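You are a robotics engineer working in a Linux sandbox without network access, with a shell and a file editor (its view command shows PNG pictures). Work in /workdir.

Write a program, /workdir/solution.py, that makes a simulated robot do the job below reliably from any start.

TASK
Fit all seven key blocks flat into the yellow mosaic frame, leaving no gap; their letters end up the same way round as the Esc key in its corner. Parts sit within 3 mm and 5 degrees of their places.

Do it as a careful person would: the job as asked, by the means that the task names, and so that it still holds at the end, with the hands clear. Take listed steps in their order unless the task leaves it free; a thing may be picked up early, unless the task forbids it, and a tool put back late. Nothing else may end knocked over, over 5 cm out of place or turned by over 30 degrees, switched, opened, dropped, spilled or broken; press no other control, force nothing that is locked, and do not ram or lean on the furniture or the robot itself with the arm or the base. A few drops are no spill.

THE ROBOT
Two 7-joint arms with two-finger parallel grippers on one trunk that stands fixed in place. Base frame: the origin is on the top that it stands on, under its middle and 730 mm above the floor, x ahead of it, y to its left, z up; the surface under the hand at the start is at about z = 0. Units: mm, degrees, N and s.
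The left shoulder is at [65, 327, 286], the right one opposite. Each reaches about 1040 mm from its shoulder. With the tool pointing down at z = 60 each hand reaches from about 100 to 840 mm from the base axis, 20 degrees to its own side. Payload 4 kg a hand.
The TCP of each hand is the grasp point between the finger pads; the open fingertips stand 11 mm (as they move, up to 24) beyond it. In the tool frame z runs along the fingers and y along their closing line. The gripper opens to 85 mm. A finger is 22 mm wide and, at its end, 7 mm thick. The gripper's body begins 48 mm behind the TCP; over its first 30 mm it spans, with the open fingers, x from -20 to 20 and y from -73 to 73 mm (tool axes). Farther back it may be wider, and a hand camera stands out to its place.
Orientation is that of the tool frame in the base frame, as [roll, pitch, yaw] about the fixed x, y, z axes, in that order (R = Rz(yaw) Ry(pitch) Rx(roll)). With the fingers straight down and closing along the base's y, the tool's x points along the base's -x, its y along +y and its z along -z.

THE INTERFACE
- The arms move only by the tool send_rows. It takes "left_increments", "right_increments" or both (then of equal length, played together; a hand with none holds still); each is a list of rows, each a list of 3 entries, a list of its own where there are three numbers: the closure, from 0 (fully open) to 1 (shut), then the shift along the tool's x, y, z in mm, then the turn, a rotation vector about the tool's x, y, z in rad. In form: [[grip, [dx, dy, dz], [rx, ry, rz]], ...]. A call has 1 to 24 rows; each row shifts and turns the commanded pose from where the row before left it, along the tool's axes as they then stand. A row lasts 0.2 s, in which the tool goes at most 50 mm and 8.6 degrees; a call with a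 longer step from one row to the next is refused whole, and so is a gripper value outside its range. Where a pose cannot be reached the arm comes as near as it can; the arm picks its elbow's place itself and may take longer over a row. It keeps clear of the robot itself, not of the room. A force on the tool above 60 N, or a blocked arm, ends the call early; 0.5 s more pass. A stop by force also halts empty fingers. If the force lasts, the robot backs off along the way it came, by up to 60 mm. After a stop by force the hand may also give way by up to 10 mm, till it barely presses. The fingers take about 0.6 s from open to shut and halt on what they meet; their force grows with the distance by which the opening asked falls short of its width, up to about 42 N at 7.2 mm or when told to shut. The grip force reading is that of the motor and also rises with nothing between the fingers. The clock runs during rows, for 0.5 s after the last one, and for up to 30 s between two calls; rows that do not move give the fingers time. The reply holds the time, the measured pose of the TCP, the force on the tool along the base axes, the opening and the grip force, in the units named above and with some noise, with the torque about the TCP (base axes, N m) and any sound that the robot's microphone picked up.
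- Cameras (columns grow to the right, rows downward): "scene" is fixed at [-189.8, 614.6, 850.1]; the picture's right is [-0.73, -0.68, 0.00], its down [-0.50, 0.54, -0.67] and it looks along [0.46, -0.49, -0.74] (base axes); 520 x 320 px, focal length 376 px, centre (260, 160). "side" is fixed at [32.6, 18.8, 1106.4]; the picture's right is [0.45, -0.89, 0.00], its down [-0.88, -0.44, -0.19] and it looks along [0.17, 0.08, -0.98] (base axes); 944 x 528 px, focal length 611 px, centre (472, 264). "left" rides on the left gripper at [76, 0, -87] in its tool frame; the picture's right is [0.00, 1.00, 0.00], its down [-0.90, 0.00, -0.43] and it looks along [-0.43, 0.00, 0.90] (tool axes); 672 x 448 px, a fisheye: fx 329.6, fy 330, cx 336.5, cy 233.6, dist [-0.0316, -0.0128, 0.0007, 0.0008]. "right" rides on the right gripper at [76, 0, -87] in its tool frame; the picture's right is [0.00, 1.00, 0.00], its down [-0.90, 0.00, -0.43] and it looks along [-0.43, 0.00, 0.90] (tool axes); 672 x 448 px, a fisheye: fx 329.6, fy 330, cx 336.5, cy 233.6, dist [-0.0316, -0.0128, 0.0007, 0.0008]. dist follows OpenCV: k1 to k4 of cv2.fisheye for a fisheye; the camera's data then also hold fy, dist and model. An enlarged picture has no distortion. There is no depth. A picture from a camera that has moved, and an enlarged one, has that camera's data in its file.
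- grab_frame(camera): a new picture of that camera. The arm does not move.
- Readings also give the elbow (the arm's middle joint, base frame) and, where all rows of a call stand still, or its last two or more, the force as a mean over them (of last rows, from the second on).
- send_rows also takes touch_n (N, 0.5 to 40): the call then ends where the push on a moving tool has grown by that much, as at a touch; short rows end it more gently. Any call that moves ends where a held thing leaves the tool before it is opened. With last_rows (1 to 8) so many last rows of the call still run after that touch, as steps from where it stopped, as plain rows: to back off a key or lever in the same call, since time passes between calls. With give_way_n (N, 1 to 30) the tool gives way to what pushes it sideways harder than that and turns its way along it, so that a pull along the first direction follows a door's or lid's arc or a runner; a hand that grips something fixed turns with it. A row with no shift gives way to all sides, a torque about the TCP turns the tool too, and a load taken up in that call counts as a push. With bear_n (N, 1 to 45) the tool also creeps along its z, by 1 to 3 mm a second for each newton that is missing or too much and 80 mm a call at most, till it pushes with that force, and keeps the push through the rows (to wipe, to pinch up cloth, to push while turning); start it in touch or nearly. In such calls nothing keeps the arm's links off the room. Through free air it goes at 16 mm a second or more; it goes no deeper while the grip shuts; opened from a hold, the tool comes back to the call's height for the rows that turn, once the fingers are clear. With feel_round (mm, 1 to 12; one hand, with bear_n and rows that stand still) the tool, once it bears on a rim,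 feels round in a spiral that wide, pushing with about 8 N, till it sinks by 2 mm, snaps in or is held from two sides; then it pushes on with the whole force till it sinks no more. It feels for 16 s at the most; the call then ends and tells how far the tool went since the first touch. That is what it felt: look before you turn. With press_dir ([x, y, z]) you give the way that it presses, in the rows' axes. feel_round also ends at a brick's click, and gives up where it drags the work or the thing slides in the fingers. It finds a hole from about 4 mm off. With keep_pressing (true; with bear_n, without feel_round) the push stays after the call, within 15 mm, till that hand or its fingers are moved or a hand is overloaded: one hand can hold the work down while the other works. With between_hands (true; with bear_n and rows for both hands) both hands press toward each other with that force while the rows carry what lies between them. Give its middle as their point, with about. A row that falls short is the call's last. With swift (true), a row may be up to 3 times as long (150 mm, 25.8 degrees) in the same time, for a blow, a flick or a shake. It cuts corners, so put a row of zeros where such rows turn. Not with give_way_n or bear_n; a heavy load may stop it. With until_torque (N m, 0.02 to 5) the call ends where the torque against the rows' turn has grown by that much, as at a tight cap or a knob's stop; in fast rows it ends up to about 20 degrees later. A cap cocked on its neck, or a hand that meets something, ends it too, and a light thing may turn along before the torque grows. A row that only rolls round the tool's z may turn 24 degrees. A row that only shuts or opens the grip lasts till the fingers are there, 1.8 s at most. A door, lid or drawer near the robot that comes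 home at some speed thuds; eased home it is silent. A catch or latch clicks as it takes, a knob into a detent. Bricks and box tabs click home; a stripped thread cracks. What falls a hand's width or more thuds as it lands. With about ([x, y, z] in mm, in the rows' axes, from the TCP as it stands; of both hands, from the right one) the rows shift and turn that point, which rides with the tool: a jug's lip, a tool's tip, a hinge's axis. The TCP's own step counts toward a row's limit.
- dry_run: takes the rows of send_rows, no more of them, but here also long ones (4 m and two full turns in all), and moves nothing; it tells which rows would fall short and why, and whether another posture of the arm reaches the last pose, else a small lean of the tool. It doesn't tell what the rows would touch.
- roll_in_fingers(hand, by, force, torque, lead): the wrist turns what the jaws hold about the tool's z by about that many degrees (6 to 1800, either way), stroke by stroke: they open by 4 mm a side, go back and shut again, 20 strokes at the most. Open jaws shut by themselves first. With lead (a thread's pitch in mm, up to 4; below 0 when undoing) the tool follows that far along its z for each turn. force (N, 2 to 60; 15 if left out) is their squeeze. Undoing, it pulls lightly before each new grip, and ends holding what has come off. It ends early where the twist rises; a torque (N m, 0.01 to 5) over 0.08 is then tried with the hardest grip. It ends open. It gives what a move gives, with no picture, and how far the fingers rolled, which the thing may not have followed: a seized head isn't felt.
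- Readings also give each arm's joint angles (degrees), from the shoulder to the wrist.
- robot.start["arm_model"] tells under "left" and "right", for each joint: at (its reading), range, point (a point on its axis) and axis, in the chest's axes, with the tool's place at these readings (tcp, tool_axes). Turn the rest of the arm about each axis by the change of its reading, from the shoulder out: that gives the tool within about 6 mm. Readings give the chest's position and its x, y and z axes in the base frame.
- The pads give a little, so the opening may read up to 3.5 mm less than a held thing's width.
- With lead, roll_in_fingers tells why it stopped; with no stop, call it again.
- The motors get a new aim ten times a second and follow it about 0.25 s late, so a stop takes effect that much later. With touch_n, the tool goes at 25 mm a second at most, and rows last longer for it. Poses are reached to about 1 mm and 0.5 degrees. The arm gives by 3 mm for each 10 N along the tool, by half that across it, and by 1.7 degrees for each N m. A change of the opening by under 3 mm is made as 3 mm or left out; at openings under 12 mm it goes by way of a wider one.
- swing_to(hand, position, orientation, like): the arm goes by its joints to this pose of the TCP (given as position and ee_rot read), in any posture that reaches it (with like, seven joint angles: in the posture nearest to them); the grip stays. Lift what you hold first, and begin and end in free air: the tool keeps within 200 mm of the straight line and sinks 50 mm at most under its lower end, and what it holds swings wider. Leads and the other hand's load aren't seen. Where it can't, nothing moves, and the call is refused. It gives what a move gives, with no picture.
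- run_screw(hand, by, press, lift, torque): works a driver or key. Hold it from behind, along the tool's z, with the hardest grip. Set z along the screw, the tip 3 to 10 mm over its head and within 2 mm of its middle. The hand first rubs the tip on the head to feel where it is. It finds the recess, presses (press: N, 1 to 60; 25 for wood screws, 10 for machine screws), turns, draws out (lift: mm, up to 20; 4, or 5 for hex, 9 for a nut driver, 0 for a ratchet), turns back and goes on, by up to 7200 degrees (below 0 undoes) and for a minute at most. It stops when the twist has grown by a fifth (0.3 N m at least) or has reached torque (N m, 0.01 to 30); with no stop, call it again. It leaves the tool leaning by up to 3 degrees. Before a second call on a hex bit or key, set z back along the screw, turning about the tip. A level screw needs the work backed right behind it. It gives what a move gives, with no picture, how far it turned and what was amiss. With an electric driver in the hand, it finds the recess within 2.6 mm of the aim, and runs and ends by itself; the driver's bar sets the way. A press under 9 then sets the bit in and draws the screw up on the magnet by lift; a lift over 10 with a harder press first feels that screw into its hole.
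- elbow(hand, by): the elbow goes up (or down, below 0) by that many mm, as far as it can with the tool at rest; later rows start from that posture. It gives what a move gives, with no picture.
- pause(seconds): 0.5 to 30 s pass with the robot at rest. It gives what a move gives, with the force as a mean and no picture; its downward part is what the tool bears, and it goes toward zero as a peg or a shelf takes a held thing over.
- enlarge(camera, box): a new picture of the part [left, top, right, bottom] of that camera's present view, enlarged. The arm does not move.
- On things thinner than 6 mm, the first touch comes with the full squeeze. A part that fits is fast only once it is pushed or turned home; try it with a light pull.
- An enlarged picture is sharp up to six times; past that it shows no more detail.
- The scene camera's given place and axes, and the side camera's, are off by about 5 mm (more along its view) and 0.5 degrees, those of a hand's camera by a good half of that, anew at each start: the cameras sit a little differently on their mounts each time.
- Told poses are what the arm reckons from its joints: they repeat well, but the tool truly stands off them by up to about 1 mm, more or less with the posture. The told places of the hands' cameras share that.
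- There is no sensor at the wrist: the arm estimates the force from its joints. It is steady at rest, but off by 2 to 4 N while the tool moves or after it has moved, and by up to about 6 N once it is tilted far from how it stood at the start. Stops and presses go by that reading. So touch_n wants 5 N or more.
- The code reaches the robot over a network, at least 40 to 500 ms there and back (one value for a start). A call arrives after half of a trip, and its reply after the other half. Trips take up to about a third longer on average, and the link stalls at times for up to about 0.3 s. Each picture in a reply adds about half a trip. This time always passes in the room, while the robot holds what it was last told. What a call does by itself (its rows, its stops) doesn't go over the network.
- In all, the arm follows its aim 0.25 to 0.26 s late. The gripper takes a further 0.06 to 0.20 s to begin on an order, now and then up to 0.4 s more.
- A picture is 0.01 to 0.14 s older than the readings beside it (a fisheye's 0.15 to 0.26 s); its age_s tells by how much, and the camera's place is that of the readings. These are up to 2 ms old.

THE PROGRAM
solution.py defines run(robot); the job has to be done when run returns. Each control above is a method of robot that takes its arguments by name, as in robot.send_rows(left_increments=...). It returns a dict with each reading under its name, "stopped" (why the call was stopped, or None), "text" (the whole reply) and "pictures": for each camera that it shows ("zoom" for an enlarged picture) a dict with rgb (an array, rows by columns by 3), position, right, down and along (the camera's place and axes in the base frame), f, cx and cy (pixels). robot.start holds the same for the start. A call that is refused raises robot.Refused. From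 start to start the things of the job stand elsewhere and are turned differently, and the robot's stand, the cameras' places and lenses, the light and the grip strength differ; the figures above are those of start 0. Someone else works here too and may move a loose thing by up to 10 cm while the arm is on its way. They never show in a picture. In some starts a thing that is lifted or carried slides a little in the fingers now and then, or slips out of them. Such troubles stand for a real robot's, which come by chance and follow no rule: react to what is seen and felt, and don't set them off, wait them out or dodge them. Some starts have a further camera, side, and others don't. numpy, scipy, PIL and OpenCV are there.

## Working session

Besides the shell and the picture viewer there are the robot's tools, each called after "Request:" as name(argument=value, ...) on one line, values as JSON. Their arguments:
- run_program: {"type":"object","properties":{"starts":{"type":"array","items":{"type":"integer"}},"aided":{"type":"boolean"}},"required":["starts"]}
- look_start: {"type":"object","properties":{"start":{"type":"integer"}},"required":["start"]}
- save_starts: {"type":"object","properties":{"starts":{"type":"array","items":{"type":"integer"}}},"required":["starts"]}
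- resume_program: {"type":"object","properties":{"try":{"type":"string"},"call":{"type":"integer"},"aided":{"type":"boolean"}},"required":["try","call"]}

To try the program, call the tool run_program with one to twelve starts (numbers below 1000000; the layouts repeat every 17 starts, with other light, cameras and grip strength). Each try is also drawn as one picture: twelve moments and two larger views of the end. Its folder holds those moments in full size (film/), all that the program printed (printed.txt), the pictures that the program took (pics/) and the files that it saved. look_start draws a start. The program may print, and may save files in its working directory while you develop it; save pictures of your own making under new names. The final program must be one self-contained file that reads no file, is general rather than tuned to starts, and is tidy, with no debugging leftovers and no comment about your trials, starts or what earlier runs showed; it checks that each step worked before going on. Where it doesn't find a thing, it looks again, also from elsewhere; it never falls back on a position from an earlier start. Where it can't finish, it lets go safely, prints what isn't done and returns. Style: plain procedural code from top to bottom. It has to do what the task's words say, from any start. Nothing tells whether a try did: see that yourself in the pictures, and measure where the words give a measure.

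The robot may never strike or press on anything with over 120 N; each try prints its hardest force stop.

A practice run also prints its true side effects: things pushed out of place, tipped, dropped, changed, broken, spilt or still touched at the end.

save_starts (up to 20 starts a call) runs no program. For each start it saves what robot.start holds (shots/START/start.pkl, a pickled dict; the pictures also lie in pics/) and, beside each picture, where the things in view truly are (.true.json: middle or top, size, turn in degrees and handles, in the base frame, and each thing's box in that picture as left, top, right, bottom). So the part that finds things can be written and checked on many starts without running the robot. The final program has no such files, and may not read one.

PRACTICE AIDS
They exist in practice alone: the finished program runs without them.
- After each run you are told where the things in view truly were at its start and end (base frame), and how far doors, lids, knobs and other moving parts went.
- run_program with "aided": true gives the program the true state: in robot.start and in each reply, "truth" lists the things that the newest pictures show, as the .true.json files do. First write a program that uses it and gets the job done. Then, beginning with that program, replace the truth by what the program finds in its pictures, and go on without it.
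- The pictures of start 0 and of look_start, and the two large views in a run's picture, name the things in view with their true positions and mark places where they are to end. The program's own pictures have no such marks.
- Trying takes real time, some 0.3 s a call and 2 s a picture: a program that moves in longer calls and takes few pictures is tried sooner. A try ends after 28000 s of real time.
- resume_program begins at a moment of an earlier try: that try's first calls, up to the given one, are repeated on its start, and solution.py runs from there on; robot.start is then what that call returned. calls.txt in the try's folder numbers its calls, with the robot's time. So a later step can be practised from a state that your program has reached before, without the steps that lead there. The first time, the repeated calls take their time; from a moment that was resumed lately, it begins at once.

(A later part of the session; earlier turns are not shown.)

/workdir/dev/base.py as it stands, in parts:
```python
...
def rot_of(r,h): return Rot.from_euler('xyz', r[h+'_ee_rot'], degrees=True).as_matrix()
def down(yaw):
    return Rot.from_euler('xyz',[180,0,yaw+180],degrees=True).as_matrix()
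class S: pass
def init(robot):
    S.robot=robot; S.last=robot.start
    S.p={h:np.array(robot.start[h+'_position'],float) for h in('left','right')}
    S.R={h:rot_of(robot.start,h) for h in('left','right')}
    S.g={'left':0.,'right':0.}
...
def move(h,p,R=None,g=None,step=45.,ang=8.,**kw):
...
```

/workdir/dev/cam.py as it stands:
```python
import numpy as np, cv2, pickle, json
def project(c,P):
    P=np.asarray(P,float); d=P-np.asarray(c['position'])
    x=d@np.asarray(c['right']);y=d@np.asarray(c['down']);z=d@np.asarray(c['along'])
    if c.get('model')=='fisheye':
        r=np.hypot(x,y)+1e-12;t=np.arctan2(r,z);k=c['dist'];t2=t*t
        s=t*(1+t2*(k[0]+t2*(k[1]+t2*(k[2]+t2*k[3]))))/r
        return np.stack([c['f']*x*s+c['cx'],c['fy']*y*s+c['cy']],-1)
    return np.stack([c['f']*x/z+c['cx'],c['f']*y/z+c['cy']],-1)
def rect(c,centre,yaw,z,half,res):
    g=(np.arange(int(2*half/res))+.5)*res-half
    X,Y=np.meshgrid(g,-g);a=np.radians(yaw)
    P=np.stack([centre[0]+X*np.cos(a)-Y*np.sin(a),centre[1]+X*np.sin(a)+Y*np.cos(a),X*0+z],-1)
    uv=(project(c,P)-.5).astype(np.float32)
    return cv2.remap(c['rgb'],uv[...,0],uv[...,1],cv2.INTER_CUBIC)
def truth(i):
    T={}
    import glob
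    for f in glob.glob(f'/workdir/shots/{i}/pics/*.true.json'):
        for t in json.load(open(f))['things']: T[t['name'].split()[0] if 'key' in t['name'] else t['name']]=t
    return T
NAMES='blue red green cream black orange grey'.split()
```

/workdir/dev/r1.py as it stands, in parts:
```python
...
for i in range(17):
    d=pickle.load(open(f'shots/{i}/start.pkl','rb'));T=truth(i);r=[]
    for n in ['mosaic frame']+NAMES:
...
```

View /workdir/dev/z0.png

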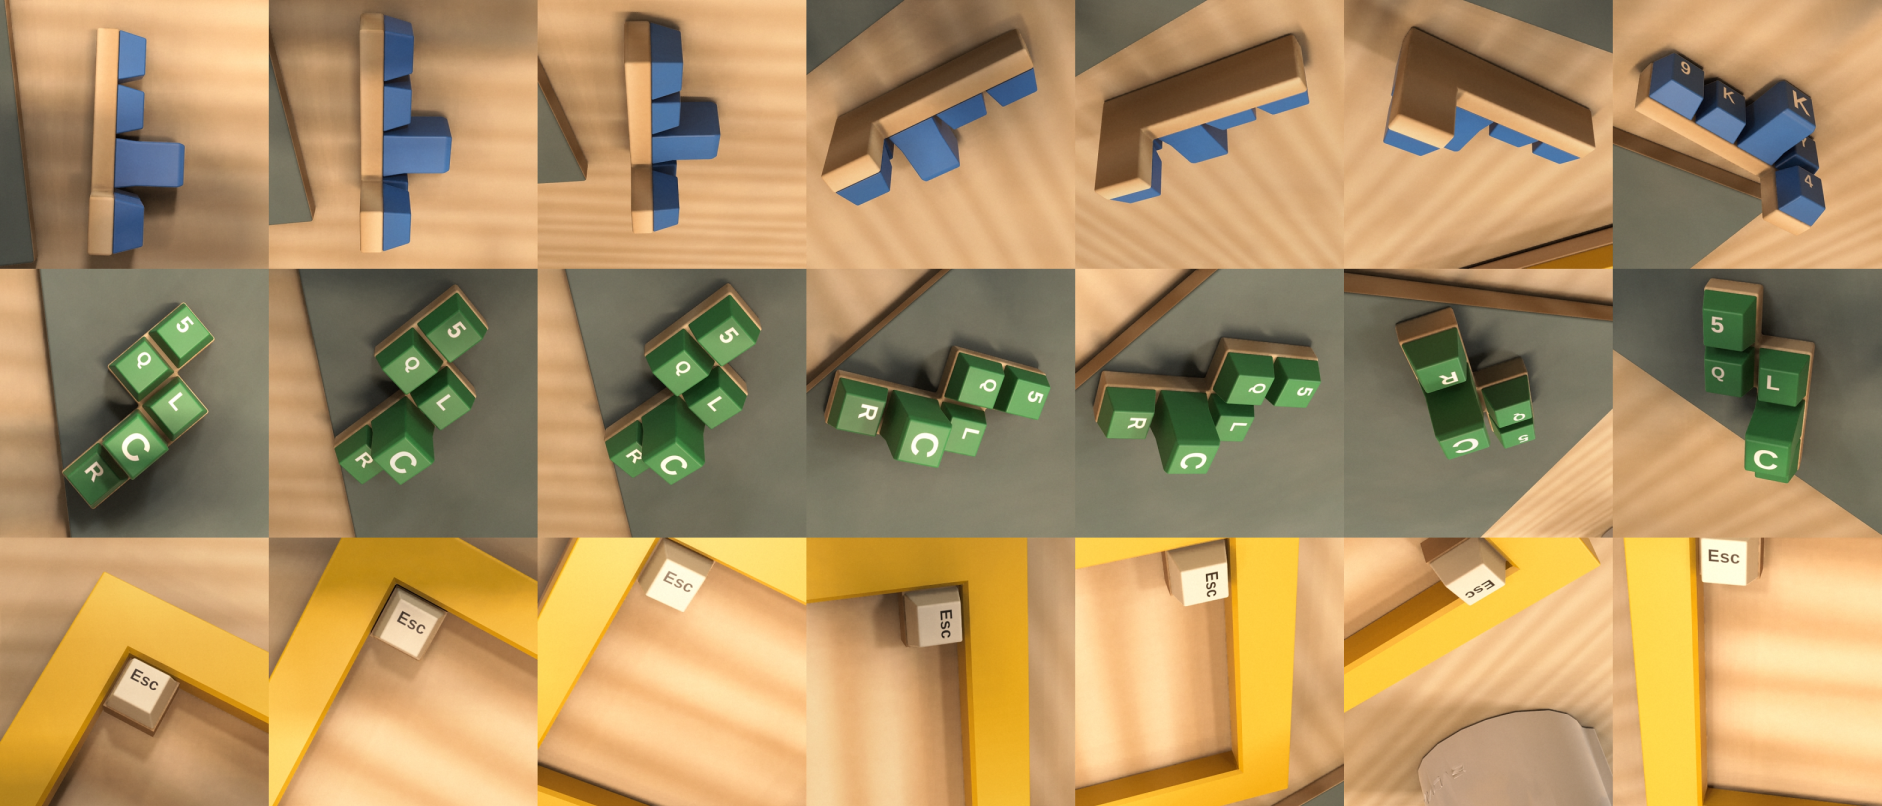

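```bash
cd /workdir; cat > dev/r3.py <<'E'
import sys;sys.path.insert(0,'dev')
from cam import *
o=pickle.load(open('runs/003_start8/views.pkl','rb'));T=truth(8)
t=T['blue']
im=rect(o[0][1],t['centre'],t['yaw'],17,45,.06)
for k in range(0,1500,83):
    pass
for mm in range(-45,46,5):
    k=int((mm+45)/.06);cv2.line(im,(k,0),(k,15),(0,0,0));cv2.line(im,(0,k),(15,k),(0,0,0))
cv2.imwrite('dev/r1.png',im[300:1200,:,::-1])
print(o[0][1]['position'])
E
python3 dev/r3.py
```

```text
[391.6  85.6 207.9]
```

View /workdir/dev/r1.png

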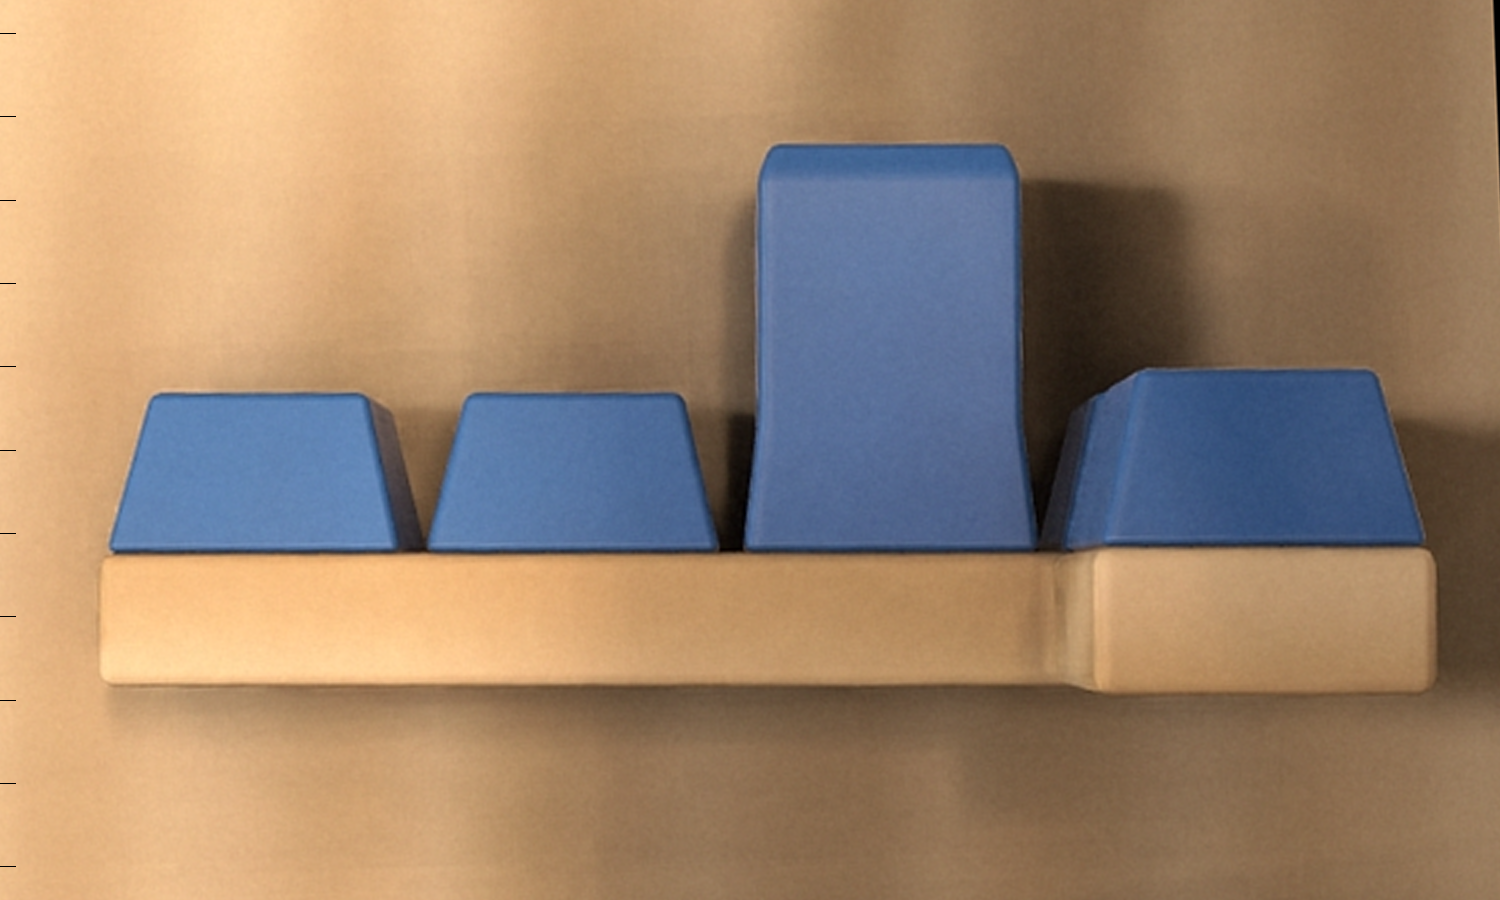

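```bash
cd /workdir; cat > dev/kin.py <<'E'
import pickle,numpy as np
from scipy.spatial.transform import Rotation as Rot
def fk(m,q):
    R=np.eye(3);t=np.zeros(3);pts=[];axs=[]
    for p,a,q0,qi in zip(np.array(m['point']),np.array(m['axis']),m['at'],q):
        pts.append(R@p+t);axs.append(R@a)
        Ri=Rot.from_rotvec(a/np.linalg.norm(a)*np.radians(qi-q0)).as_matrix()
        t=t+R@(p-Ri@p);R=R@Ri
    return R@m['tcp']+t,R@np.array(m['tool_axes']).T,np.array(pts),np.array(axs)
if __name__=='__main__':
    np.set_printoptions(precision=2,suppress=True)
    for s in (0,5):
      d=pickle.load(open(f'shots/{s}/start.pkl','rb'))
      for h in('left','right'):
        p,R,pts,axs=fk(d['arm_model'][h],np.zeros(7));print(h,p,R.tolist(),np.hstack([pts,axs]),sep='\n')
E
python3 dev/kin.py
cat dev/base.py > solution.py; cat >> solution.py <<'E'
def show(tag,r,h):
    print(tag,r['clock'],r[h+'_position'],r[h+'_ee_rot'],r[h+'_joint angles'],r[h+'_elbow'],r[h+'_wrist_force'],r[h+'_gripper_width'],r['stopped'],flush=True)
    S.last=r;S.p[h]=np.array(r[h+'_position']);S.R[h]=rot_of(r,h)
def run(robot):
    init(robot)
    h='left'
    r=robot.elbow(hand=h,by=300);show('elbow',r,h);print(r['text'])
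    try:
        r=robot.swing_to(hand=h,position=[400,330,300],orientation=[180,0,0],like=[0,10,0,100,0,70,0]);show('swing',r,h);print(r['text'])
    except robot.Refused as e: print('refused',e)
    r=robot.dry_run(left_increments=[[0,[-200,0,0],[0,0,0]],[0,[0,0,0],[0,0,3.3]]]);print(r)
    r=robot.dry_run(left_increments=[[0,[100,0,0],[0,0,0]],[0,[0,0,100],[0,0,1]]]);print(r)
    r=robot.dry_run(left_increments=[[0,[-300,330,200],[0,0,0]]]);print(r)
    for g in (.3,.5,.6,.7,.75,.8,.85,1.,.65):
        r=robot.send_rows(left_increments=[[g,[0,0,0],[0,0,0]]]);print(g,r['left_gripper_width'],r['left_grasp_force'],r['clock'])
    S.g[h]=.65
    r=move(h,[480,150,100],down(150));show('mv',r,h)
    for d in ([0,0,0],[.3,0,0],[.3,0,0],[.3,0,0],[.3,0,0],[-.3,0,0],[-.3,0,0],[-.3,0,0],[0,.3,0],[0,.3,0],[0,.3,0],[0,-.3,0],[0,-.3,0],[0,-.3,0],[0,0,10],[0,0,10],[0,0,10],[0,0,0]):
        r=robot.send_rows(left_increments=[[.65,d,[0,0,0]]]);R=down(150);print(d,((np.array(r['left_position'])-[480,150,100])@R).round(2),r['left_ee_rot'],r['left_wrist_force'])
    for k in range(3):
        r=robot.pause(seconds=1);print('pause',((np.array(r['left_position'])-[480,150,100])@R).round(2),r['left_ee_rot'],r['left_wrist_force'])
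    show('x',r,h)
    for g in (0,.5,.65,.8,1):
        robot.send_rows(left_increments=[[g,[0,0,0],[0,0,0]]])
        move(h,[480,150,35],g=g)
        r=robot.send_rows(left_increments=[[g,[0,0,2],[0,0,0]]]*16,touch_n=6);show('touch %s'%g,r,h)
        r=robot.pause(seconds=.5);show('  rest',r,h)
        move(h,[480,150,60])
        robot.grab_frame(camera=h)
    print(r['text'])
E
```

```text
left
[  60.09  328.65 1044.69]
[[-1.0000002038586222, -3.91117974380891e-05, 2.837983853496654e-05], [3.7361048917867394e-05, -1.0000062040606716, -1.7420247863007225e-05], [2.9780309049448877e-05, -1.761913584331005e-05, 1.000006249426033]]
[[  60.    330.   -128.3     0.      0.     -1.  ]
 [  59.98  335.33    0.     -0.      1.      0.  ]
 [  60.06  341.77  210.4     0.      0.      1.  ]
 [  60.04  335.38  420.78    0.      1.      0.  ]
 [  60.08  329.02  629.16    0.     -0.      1.  ]
 [  60.03  328.87  735.19    0.      1.      0.  ]
 [  60.05  328.65  902.69    0.     -0.      1.  ]]
right
[  59.9  -328.64 1044.67]
[[-1.0000000026388316, -4.0957491082601336e-05, -5.517247652125501e-05], [4.096663432258681e-05, -1.0000000040406898, 1.5529801036970905e-05], [-5.517311240956726e-05, 1.5527541243637215e-05, 1.0000000083574119]]
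[[  60.   -330.   -128.3     0.      0.      1.  ]
 [  59.97 -335.34   -0.      0.      1.      0.  ]
 [  59.97 -341.79  210.43    0.     -0.     -1.  ]
 [  59.97 -335.41  420.79    0.      1.      0.  ]
 [  59.95 -329.05  629.22    0.      0.     -1.  ]
 [  59.97 -328.88  735.17    0.      1.     -0.  ]
 [  59.92 -328.66  902.57    0.     -0.     -1.  ]]
left
[  60.04  328.63 1044.65]
[[-1.0000000346657094, 8.326942351879117e-05, 0.00011716547985850248], [-8.327245256524755e-05, -1.0000000461988652, -2.584501470708747e-05], [0.00011719333200000308, -2.5854772259774026e-05, 0.9999999978021429]]
[[  60.    330.   -128.3     0.      0.     -1.  ]
 [  60.01  335.36    0.      0.      1.      0.  ]
 [  59.99  341.71  210.43    0.      0.      1.  ]
 [  59.97  335.4   420.82    0.      1.      0.  ]
 [  60.    329.    629.26    0.      0.      1.  ]
 [  60.01  328.78  735.15    0.      1.     -0.  ]
 [  60.02  328.62  902.65    0.     -0.      1.  ]]
right
[  60.16 -328.72 1044.62]
[[-1.0000012834537488, 0.0001673190505156368, 7.200095061510745e-05], [-0.00016726042028967678, -1.0000013108166843, -1.8883765263168618e-05], [7.151788006802543e-05, -1.9215835951123426e-05, 1.0000000622296312]]
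[[  60.   -330.   -128.3     0.      0.      1.  ]
 [  59.99 -335.41   -0.     -0.      1.      0.  ]
 [  60.01 -341.79  210.37   -0.      0.     -1.  ]
 [  60.04 -335.39  420.76   -0.      1.      0.  ]
 [  60.02 -329.01  629.08    0.      0.     -1.  ]
 [  60.02 -328.82  735.12   -0.      1.      0.  ]
 [  60.12 -328.68  902.62   -0.      0.     -1.  ]]
```

Request:
run_program(starts=[0])

```text
start 0: the program ran to its end; ended at 78 s after 66 calls; force stops 0; side effects: none; picture: runs/004_start0/film.png
truly, at the start (base frame, mm): mosaic frame middle [260.0, 69.0, 14.0], turned 35.0 degrees; blue key block middle [353.0, -317.0, 26.0], turned -138.0 degrees; red key block middle [268.0, -189.0, 26.0], turned 160.0 degrees; cream key block middle [308.0, 319.0, 26.0], turned -111.0 degrees; green key block middle [394.0, -199.0, 26.0], turned -16.0 degrees; black key block middle [392.0, 321.0, 26.0], turned 161.0 degrees; orange key block middle [261.0, 516.0, 26.0], turned -126.0 degrees; grey key block middle [427.0, 478.0, 26.0], turned -129.0 degrees; right block board middle [320.0, -228.0, 5.0], turned -106.0 degrees; left block board middle [313.0, 433.0, 5.0], turned -85.0 degrees
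truly, at the end (base frame, mm): mosaic frame middle [260.0, 69.0, 14.0], turned 35.0 degrees; blue key block middle [353.0, -317.0, 26.0], turned -138.0 degrees; red key block middle [268.0, -189.0, 26.0], turned 160.0 degrees; cream key block middle [308.0, 319.0, 26.0], turned -111.0 degrees; green key block middle [394.0, -199.0, 26.0], turned -16.0 degrees; black key block middle [392.0, 321.0, 26.0], turned 161.0 degrees; orange key block middle [261.0, 516.0, 26.0], turned -126.0 degrees; grey key block middle [427.0, 478.0, 26.0], turned -129.0 degrees; left block board middle [313.0, 433.0, 5.0], turned -85.0 degrees; right block board middle [320.0, -228.0, 5.0], turned -106.0 degrees
4.2, 11.8, 33.6, -3.7] [335.1, 252.2, 594.0] [-0.4, -0.5, 1.1] 29.6 None
left -> [480. 150.  60.] got [479.9, 149.5, 60.9] [-179.8, -0.3, -29.9] None 65.5 [-0.1, 1.2, -0.2] 29.6 [16.3, 38.9, -10.4, 103.1, 10.8, 38.6, -2.9]
left -> [480. 150.  35.] got [480.2, 150.2, 34.9] [-179.8, -0.1, -29.9] None 67.7 [0.1, 1.4, 1.8] 16.8 [16.8, 41.8, -9.6, 103.8, 11.4, 35.2, -3.4]
touch 0.8 70.0 [480.1, 150.3, 24.7] [-179.8, -0.2, -29.9] [16.9, 43.0, -9.2, 104.1, 11.7, 33.7, -3.6] [335.0, 252.1, 594.0] [-0.5, 1.9, 1.7] 16.8 stopped in row 8 (left hand): the force on the tool changed by as much as was asked; the commanded pose now lies on the row's line, as far along as the tool got
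  rest 71.1 [480.2, 150.3, 24.7] [-179.8, -0.2, -29.9] [17.0, 43.0, -9.2, 104.1, 11.7, 33.7, -3.6] [335.0, 252.1, 594.0] [-0.3, 1.8, 1.2] 16.8 None
left -> [480. 150.  60.] got [479.8, 150.0, 60.5] [-179.8, -0.3, -29.9] None 71.9 [-0.2, -0.2, 0.9] 16.8 [16.3, 38.9, -10.3, 103.2, 10.7, 38.5, -2.8]
left -> [480. 150.  35.] got [479.6, 150.3, 34.2] [-179.8, -0.2, -29.9] None 73.9 [-1.1, 0.7, 2.8] 0.0 [16.9, 41.8, -9.5, 104.0, 11.4, 35.0, -3.4]
touch 1 76.2 [480.4, 149.8, 24.2] [-179.8, -0.2, -29.9] [17.1, 43.0, -9.1, 104.1, 11.6, 33.6, -3.6] [335.0, 251.0, 594.1] [-1.3, -0.9, 2.2] 0.0 stopped in row 8 (left hand): the force on the tool changed by as much as was asked; the commanded pose now lies on the row's line, as far along as the tool got
  rest 77.3 [480.5, 149.8, 24.2] [-179.8, -0.2, -29.9] [17.1, 43.0, -9.1, 104.1, 11.6, 33.6, -3.6] [335.0, 251.0, 594.1] [-1.2, -0.8, 1.8] 0.0 None
left -> [480. 150.  60.] got [479.7, 149.9, 60.8] [-179.6, -0.1, -29.9] None 78.1 [0.2, 1.3, 0.8] 0.0 [16.5, 38.9, -10.1, 103.1, 10.7, 38.8, -2.9]
clock: 77.3
left_position: [480.5, 149.8, 24.2]
left_ee_rot: [-179.8, -0.2, -29.9]
left_wrist_force: [-1.2, -0.8, 1.8]
left_mean force: [-1.28, -0.81, 1.93]
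left_wrist_torque: [0.05, -0.03, 0.06]
left_gripper_width: 0.0
left_grasp_force: 33.7
left_joint angles: [17.1, 43.0, -9.1, 104.1, 11.6, 33.6, -3.6]
left_elbow: [335.0, 251.0, 594.1]
right_position: [451.8, -85.7, 289.6]
right_ee_rot: [180.0, 0.0, -180.0]
right_wrist_force: [0.4, -0.1, -0.2]
right_mean force: [0.35, -0.14, -0.25]
right_wrist_torque: [0.02, 0.05, -0.01]
right_gripper_width: 85.3
right_grasp_force: 0.1
right_joint angles: [13.3, 24.6, -28.4, 81.5, 11.7, 76.8, 137.8]
right_elbow: [228.9, -296.1, 670.1]
chest position: [-0.0, 0.2, 285.8]
chest axes: [[1.0, 0.0, 0.0], [0.0, 1.0, 0.0], [0.0, 0.0, 1.0]]
```

```bash
cd /workdir; grep -v -E '^(right_|chest|left_|clock|left ->)' runs/004_start0/printed.txt | cut -c1-700
```

```text
elbow 2.0 [371.7, 270.8, 321.4] [-179.9, 0.1, -180.0] [105.8, -10.6, 85.8, 104.0, 10.7, 76.8, 157.5] [90.0, 395.0, 701.0] [-0.9, 0.3, 0.8] 85.3 None
left hand out of reach, approached as far as the arm can: row 1
swing 10.8 [399.8, 329.9, 299.6] [179.8, 0.2, -0.1] [0.8, 5.6, 1.3, 102.1, -0.3, 72.5, 0.6] [101.1, 335.1, 705.1] [0.7, 0.3, 1.0] 85.3 None
{'stopped': None, 'text': 'every row is in reach', 'every row is in reach': '', 'pictures': {}}
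{'stopped': None, 'text': 'every row is in reach', 'every row is in reach': '', 'pictures': {}}
{'stopped': None, 'text': 'every row is in reach', 'every row is in reach': '', 'pictures': {}}
0.3 59.2 0.1 12.3
0.5 42.3 0.2 13.4
0.6 34.5 0.0 14.4
0.7 25.2 0.1 15.4
0.75 21.2 0.0 16.4
0.8 17.1 0.1 17.4
0.85 12.5 0.1 18.5
1.0 0.0 31.2 19.5
0.65 29.9 0.0 20.7
mv 23.5 [481.5, 152.3, 101.4] [-179.6, -0.1, -29.9] [15.1, 34.8, -11.7, 101.0, 10.0, 45.0, -2.0] [292.1, 273.0, 631.8] [-0.6, -0.1, 1.7] 29.9 None
[0, 0, 0] [ 0.55 -1.24 -0.1 ] [-179.6, -0.1, -29.8] [-0.4, 0.5, 2.6]
[0.3, 0, 0] [ 0.55 -1.24 -0.2 ] [-179.6, -0.1, -29.8] [-0.5, 0.5, 2.6]
[0.3, 0, 0] [ 0.55 -1.24 -0.1 ] [-179.6, -0.1, -29.8] [-0.4, 0.5, 2.6]
[0.3, 0, 0] [ 1.78 -0.91 -0.  ] [-179.6, -0.1, -29.8] [-0.6, 0.4, 1.5]
[0.3, 0, 0] [ 1.73 -1.   -0.  ] [-179.6, -0.1, -29.8] [-0.6, 0.4, 1.5]
[-0.3, 0, 0] [ 1.78 -0.91 -0.  ] [-179.6, -0.1, -29.8] [-0.6, 0.4, 1.6]
[-0.3, 0, 0] [ 1.78 -0.91 -0.  ] [-179.6, -0.1, -29.8] [-0.5, 0.3, 1.5]
[-0.3, 0, 0] [ 0.86 -1.31 -0.1 ] [-179.6, -0.1, -29.8] [-1.1, 0.0, 2.0]
[0, 0.3, 0] [ 0.78 -1.26 -0.1 ] [-179.6, -0.1, -29.8] [-1.1, 0.0, 2.0]
[0, 0.3, 0] [ 0.78 -1.26 -0.1 ] [-179.6, -0.1, -29.8] [-1.1, 0.0, 2.0]
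[0, 0.3, 0] [ 1.48 -0.04 -0.2 ] [-179.6, -0.1, -29.9] [-0.9, 0.0, 1.9]
[0, -0.3, 0] [ 1.03 -0.82 -0.2 ] [-179.6, -0.1, -29.8] [-1.0, -0.3, 1.9]
[0, -0.3, 0] [ 1.03 -0.82 -0.2 ] [-179.6, -0.1, -29.8] [-1.0, -0.3, 1.9]
[0, -0.3, 0] [ 1.03 -0.82 -0.2 ] [-179.6, -0.1, -29.8] [-1.1, -0.3, 1.9]
[0, 0, 10] [ 0.28 -1.32  9.9 ] [-179.6, -0.1, -29.8] [-0.9, 0.1, 0.9]
[0, 0, 10] [ 0.54 -1.47 20.3 ] [-179.6, 0.0, -29.8] [-0.3, 0.5, 1.5]
[0, 0, 10] [ 0.66 -1.65 29.9 ] [-179.6, -0.1, -29.8] [-0.7, -1.2, 1.3]
[0, 0, 0] [ 0.79 -1.84 29.5 ] [-179.6, -0.1, -29.8] [-0.6, -1.3, 1.3]
pause [ 0.79 -1.84 29.6 ] [-179.6, -0.1, -29.8] [-0.7, -1.2, 1.3]
pause [ 0.79 -1.84 29.6 ] [-179.6, -0.1, -29.8] [-0.6, -1.2, 1.3]
pause [ 0.79 -1.84 29.6 ] [-179.6, -0.1, -29.8] [-0.6, -1.3, 1.3]
x 43.9 [481.6, 151.2, 70.4] [-179.6, -0.1, -29.8] [15.9, 38.0, -10.8, 102.4, 10.8, 40.5, -2.9] [310.1, 265.1, 617.7] [-0.6, -1.3, 1.3] 29.9 None
touch 0 49.7 [480.4, 149.6, 11.4] [-179.9, -0.2, -29.9] [17.1, 44.6, -9.0, 104.2, 12.2, 32.0, -4.1] [342.9, 249.0, 585.9] [-1.1, 0.4, 2.0] 85.3 stopped in row 15 (left hand): the force on the tool changed by as much as was asked; the commanded pose now lies on the row's line, as far along as the tool got
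  rest 50.8 [480.4, 149.6, 11.4] [-179.8, -0.2, -29.9] [17.2, 44.6, -9.0, 104.2, 12.3, 32.0, -4.1] [343.1, 248.1, 586.2] [-1.2, 0.5, 1.8] 85.3 None
touch 0.5 57.1 [479.8, 150.4, 22.5] [-179.8, -0.1, -29.9] [16.9, 43.2, -9.3, 104.2, 11.9, 33.4, -3.7] [336.0, 252.0, 592.9] [-0.7, 1.1, 3.4] 42.9 stopped in row 9 (left hand): the force on the tool changed by as much as was asked; the commanded pose now lies on the row's line, as far along as the tool got
  rest 58.2 [480.0, 150.3, 22.6] [-179.8, -0.2, -29.9] [16.9, 43.2, -9.3, 104.2, 11.9, 33.4, -3.8] [336.0, 252.0, 592.9] [-0.6, 1.1, 3.0] 42.9 None
touch 0.65 63.5 [479.5, 150.2, 23.8] [-179.9, -0.1, -29.9] [16.9, 43.0, -9.3, 104.2, 11.7, 33.6, -3.7] [335.1, 252.2, 594.0] [-0.7, -0.4, 1.7] 29.6 stopped in row 9 (left hand): the force on the tool changed by as much as was asked; the commanded pose now lies on the row's line, as far along as the tool got
  rest 64.7 [479.8, 150.1, 23.9] [-179.8, -0.2, -29.9] [17.0, 43.0, -9.3, 104.2, 11.8, 33.6, -3.7] [335.1, 252.2, 594.0] [-0.4, -0.5, 1.1] 29.6 None
touch 0.8 70.0 [480.1, 150.3, 24.7] [-179.8, -0.2, -29.9] [16.9, 43.0, -9.2, 104.1, 11.7, 33.7, -3.6] [335.0, 252.1, 594.0] [-0.5, 1.9, 1.7] 16.8 stopped in row 8 (left hand): the force on the tool changed by as much as was asked; the commanded pose now lies on the row's line, as far along as the tool got
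  rest 71.1 [480.2, 150.3, 24.7] [-179.8, -0.2, -29.9] [17.0, 43.0, -9.2, 104.1, 11.7, 33.7, -3.6] [335.0, 252.1, 594.0] [-0.3, 1.8, 1.2] 16.8 None
touch 1 76.2 [480.4, 149.8, 24.2] [-179.8, -0.2, -29.9] [17.1, 43.0, -9.1, 104.1, 11.6, 33.6, -3.6] [335.0, 251.0, 594.1] [-1.3, -0.9, 2.2] 0.0 stopped in row 8 (left hand): the force on the tool changed by as much as was asked; the commanded pose now lies on the row's line, as far along as the tool got
  rest 77.3 [480.5, 149.8, 24.2] [-179.8, -0.2, -29.9] [17.1, 43.0, -9.1, 104.1, 11.6, 33.6, -3.6] [335.0, 251.0, 594.1] [-1.2, -0.8, 1.8] 0.0 None
```

```bash
cd /workdir; cat > dev/pole.py <<'E'
import sys;sys.path.insert(0,'dev')
from cam import *
ims=[]
for i in (3,0,2,13):
    d=pickle.load(open(f'shots/{i}/start.pkl','rb'))
    p=d['pictures']['side']
    im=rect(p,[200,0],-90,0,900,2)
    for k in range(-800,801,200):
        u=int((900-k)/2);cv2.line(im,(u,0),(u,900),(0,255,255),1);cv2.putText(im,f'y{k}',(u,12),0,.4,(0,255,255))
        v=int((900-(k-200))/2);cv2.line(im,(0,v),(900,v),(0,255,255),1);cv2.putText(im,f'x{k}',(0,v),0,.4,(0,255,255))
    ims.append(im[50:750])
cv2.imwrite('dev/r1.png',np.vstack([np.hstack(ims[:2]),np.hstack(ims[2:])])[:,:,::-1])
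E
python3 dev/pole.py
```

```text
(no output)
```

View /workdir/dev/r1.png

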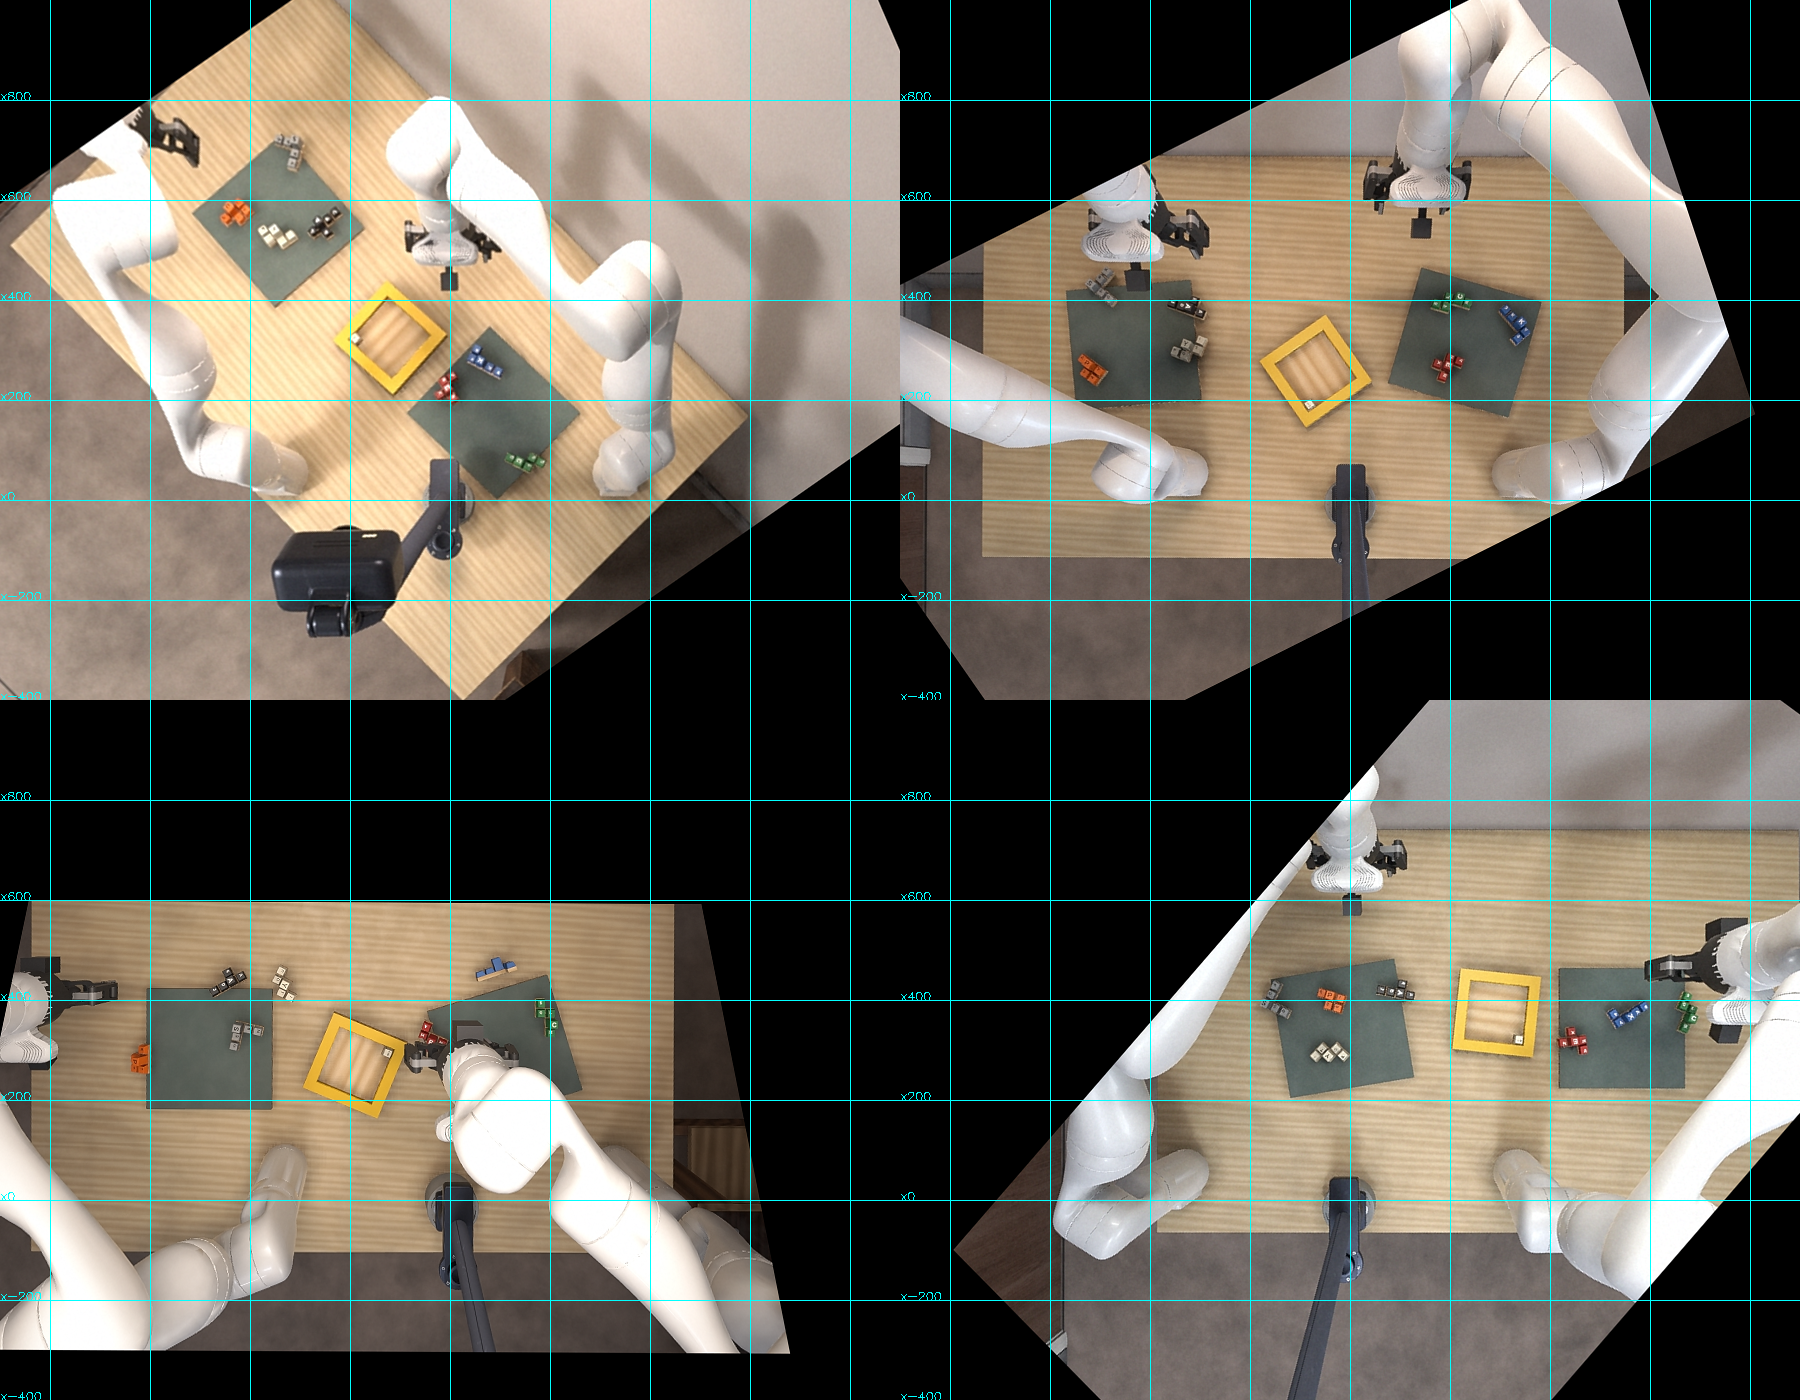

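```bash
cd /workdir; cat > dev/p1_geom.py <<'E'
import itertools
import pickle

import cv2
import numpy as np
from numpy.linalg import inv, norm
from scipy.optimize import least_squares
from scipy.spatial import ConvexHull
from scipy.spatial.transform import Rotation

HANDS = ("left", "right")


# ---------------------------------------------------------------- poses (4 x 4, mm)

def shift(x=0.0, y=0.0, z=0.0):
    pose = np.eye(4)
    pose[:3, 3] = x, y, z
    return pose


def turn(x=0.0, y=0.0, z=0.0):
    """The turn by a rotation vector in degrees."""
    pose = np.eye(4)
    pose[:3, :3] = Rotation.from_rotvec([x, y, z], degrees=True).as_matrix()
    return pose


def turn_of(pose):
    return Rotation.from_matrix(pose[:3, :3]).as_rotvec(degrees=True)


def apply(pose, points):
    return np.asarray(points) @ pose[:3, :3].T + pose[:3, 3]


def heading(vector):
    return np.degrees(np.arctan2(vector[1], vector[0]))


def wrap(angle):
    return (angle + 180.0) % 360.0 - 180.0


def tilt_of(pose):
    return np.degrees(np.arccos(np.clip(pose[2, 2], -1, 1)))


DOWN = turn(x=180)

E
cat > dev/p2_motion.py <<'E'

# ---------------------------------------------------------------- moving the arms

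UPPER_ARM, FOREARM, WRIST_TO_TCP = 421.0, 314.3, 309.5
JOINT_LIMITS = np.array([175, 126, 175, 145, 175, 117, 175])
FULL_OPENING = 85.0

state = {}


def start_state(robot):
    state.clear()
    state.update(robot=robot, reading=robot.start, aim={}, opening={}, shoulder={})
    for hand in HANDS:
        first_joint = robot.start["arm_model"][hand]["point"][0]
        state["shoulder"][hand] = np.add(robot.start["chest position"], [*first_joint[:2], 0])
        state["aim"][hand] = tool_pose(hand)
        state["opening"][hand] = FULL_OPENING


def tool_pose(hand):
    pose = shift(*state["reading"][hand + "_position"])
    pose[:3, :3] = Rotation.from_euler("xyz", state["reading"][hand + "_ee_rot"], degrees=True).as_matrix()
    return pose


def posture(hand, tool):
    """The joint angles that give this tool pose with the elbow up, or None."""
    wrist = apply(tool, [0, 0, -WRIST_TO_TCP]) - state["shoulder"][hand]
    cosine = (wrist @ wrist - UPPER_ARM ** 2 - FOREARM ** 2) / (2 * UPPER_ARM * FOREARM)
    if abs(cosine) >= 1:
        return None
    elbow = np.degrees(np.arccos(cosine))
    raised = heading([wrist[2], norm(wrist[:2])]) - heading(
        [UPPER_ARM + FOREARM * cosine, FOREARM * np.sqrt(1 - cosine ** 2)])
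    rest = inv(turn(z=heading(wrist)) @ turn(y=raised + elbow)) @ tool @ turn(z=180)
    roll, bend, spin = heading(rest[:2, 2]), tilt_of(rest), heading([-rest[2, 0], rest[2, 1]])
    if abs(roll) > 90:
        roll, bend, spin = wrap(roll + 180), -bend, wrap(spin + 180)
    side = 1 if hand == "left" else -1
    return np.array([-side * heading(wrist), raised, 0, elbow, side * roll, bend, side * spin])


def to_polar(hand, tool):
    """Bearing and distance of the wrist from the shoulder, TCP height, lean and spin of the tool."""
    wrist = apply(tool, [0, 0, -WRIST_TO_TCP]) - state["shoulder"][hand]
    upright = turn(z=-heading(wrist)) @ tool @ DOWN
    lean = np.cross([0, 0, 1], upright[:3, 2])
    lean *= tilt_of(upright) / max(norm(lean), 1e-9)
    spin = heading((turn(*-lean) @ upright)[:2, 0])
    return np.array([heading(wrist), norm(wrist[:2]), tool[2, 3], lean[0], lean[1], spin])


def from_polar(hand, polar):
    bearing, distance, height, lean_x, lean_y, spin = polar
    tool = (shift(*state["shoulder"][hand]) @ turn(z=bearing) @ shift(x=distance)
            @ turn(lean_x, lean_y) @ turn(z=spin) @ DOWN @ shift(z=WRIST_TO_TCP))
    tool[2, 3] = height
    return tool


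def line(start, goal, step=45.0):
    """Poses along the straight way between two poses, a row apart."""
    twist = turn_of(inv(start) @ goal)
    way = goal[:3, 3] - start[:3, 3]
    count = int(max(norm(way) / step, norm(twist) / 8.0)) + 1
    return [shift(*way * k / count) @ start @ turn(*twist * k / count) for k in range(1, count + 1)]


def arc(hand, start, goal):
    """Poses along a way round the shoulder that keeps the last joint off its limits."""
    first, last = to_polar(hand, start), to_polar(hand, goal)
    for count in range(1, 200):
        part = np.linspace(0, 1, count + 1)
        poses = [from_polar(hand, first + (last - first) * k) for k in part]
        steps = [inv(a) @ b for a, b in zip(poses, poses[1:])]
        if all(norm(step[:3, 3]) < 45 and norm(turn_of(step)) < 8 for step in steps):
            return poses[1:]


def follow(hand, poses, **options):
    """Send the hand through the poses; tells whether it went all the way."""
    closure = 1 - state["opening"][hand] / FULL_OPENING
    for first in range(0, len(poses), 24):
        rows = []
        for pose in poses[first:first + 24]:
            step = inv(state["aim"][hand]) @ pose
            rows.append([closure, step[:3, 3].tolist(), np.radians(turn_of(step)).tolist()])
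            state["aim"][hand] = pose
        state["reading"] = state["robot"].send_rows(**{hand + "_increments": rows}, **options)
        error = inv(state["aim"][hand]) @ tool_pose(hand)
        if state["reading"]["stopped"] or norm(error[:3, 3]) > 6 or norm(turn_of(error)) > 3:
            state["aim"][hand] = tool_pose(hand)
            return False
    return True


def swing(hand, goal):
    """Go to the pose by the joints, into the elbow-up posture; tells whether that was possible."""
    angles = Rotation.from_matrix(goal[:3, :3]).as_euler("xyz", degrees=True)
    try:
        state["reading"] = state["robot"].swing_to(
            hand=hand, position=goal[:3, 3].tolist(), orientation=angles.tolist(), like=posture(hand, goal).tolist())
    except state["robot"].Refused as e:
        print('refused',e)
        return False
    state["aim"][hand] = tool_pose(hand) if state["reading"]["stopped"] else goal
    return not state["reading"]["stopped"]

E
cat > dev/m_collect.py <<'E'

CAMERA = shift(76, 0, -87) @ np.array([[0, -0.9022, -0.4313, 0], [1, 0, 0, 0], [0, -0.4313, 0.9022, 0], [0, 0, 0, 1]])

def zoom_box(hand, centre, radius):
    local = apply(inv(tool_pose(hand) @ CAMERA), centre)
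    ang = np.arctan2(norm(local[:2]), local[2])
    uv = np.array([336.5, 233.6]) + 330 * ang * (1-0.0316*ang**2-0.0128*ang**4) * local[:2] / norm(local[:2])
    w = 330 * radius / norm(local)
    return [int(max(0,uv[0]-w)), int(max(0,uv[1]-w)), int(min(672,uv[0]+w)), int(min(448,uv[1]+w))], uv, ang

def show(tag,h):
    r=state['reading'];print(tag,h,r['clock'],r[h+'_position'],r[h+'_ee_rot'],r[h+'_joint angles'],'nominal',posture(h,tool_pose(h)).round(0),r['stopped'],[l for l in r['text'].split('\n') if ':' not in l[:22]])

def pack(p):
    p=dict(p);p['png']=cv2.imencode('.png',p.pop('rgb'))[1];return p

def run(robot):
    start_state(robot)
    print(list(robot.start['pictures']))
    T={t['name']:t for t in robot.start['truth']}
    out=[];done=set()
    for h in HANDS:
        p=tool_pose(h)[:3,3];b=heading(p-state['shoulder'][h])
        ok=swing(h,shift(p[0],p[1],400)@turn(z=b+(150 if h=='left' else -150))@DOWN);show('swing %s'%ok,h)
    for h in HANDS:
        p=state['aim'][h][:3,3];b=heading(p-state['shoulder'][h]);s=1 if h=='left' else -1
        for spin in (150,-30):
            ok=follow(h,arc(h,state['aim'][h],shift(p[0],p[1],400)@turn(z=b+s*spin)@DOWN));show('survey %s'%ok,h)
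            r=robot.grab_frame(camera=h);out.append(('survey',h,None,pack(r['pictures'][h]),tool_pose(h)))
            for t in r['truth']: T[t['name']]=t
            for n,t in T.items():
                if 'board' in n or n in done: continue
                box,uv,ang=zoom_box(h,t['centre'],70 if 'key' in n else 130)
                if 30<uv[1]<280 and ang<.75:
                    r=robot.enlarge(camera=h,box=box);out.append(('far',h,n,pack(r['pictures']['zoom']),tool_pose(h)));done.add(n)
    print('missed',set(T)-done)
    for h in HANDS:
        home=state['aim'][h]
        o='right' if h=='left' else 'left'
        fr=np.array(T['mosaic frame']['centre'])
        mine=[n for n in T if 'key' in n and (n.split()[0] in('red','green','blue'))==(h=='right')]
        az=[heading(np.array(T[n]['centre'])-state['shoulder'][o]) for n in T if 'key' in n and n not in mine]
        pk=max((from_polar(o,[a,280,470,0,0,0]) for a in az),key=lambda q:norm(q[:2,3]-fr[:2]))
        ok=follow(o,arc(o,state['aim'][o],pk));show('park %s'%ok,o)
        for k,n in enumerate(mine+['mosaic frame']*3):
            c=np.array(T[n]['centre'],float);d=c-state['shoulder'][h];b=heading(d)
            spin=(30,-60,100,-20)[k] if 'key' in n else (120,0,-120)[k-len(mine)]
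            g=shift(c[0],c[1],130 if 'key' in n else 150)@turn(z=b+spin)@DOWN@shift(x=-15)
            pol=to_polar(h,g);pol[1]=max(pol[1],260);g=from_polar(h,pol)
            if norm(g[:2,3])<220: continue
            ok=follow(h,arc(h,state['aim'][h],g)+[g]);show('near %s %s'%(n,ok),h)
            box,uv,ang=zoom_box(h,c,70 if 'key' in n else 125)
            r=robot.enlarge(camera=h,box=box);out.append(('near',h,n,pack(r['pictures']['zoom']),tool_pose(h)))
    pickle.dump((T,out),open('views.pkl','wb'))
    for h in HANDS:
        g=from_polar(h,[-90 if h=='left' else 90,330,100,0,0,0]);s=inv(state['aim'][h])@g
        print(robot.dry_run(**{h+'_increments':[[0,s[:3,3].tolist(),np.radians(turn_of(s)).tolist()]]})['text'])
E
cat dev/p1_geom.py dev/p2_motion.py dev/m_collect.py > solution.py
```

```text
(no output)
```

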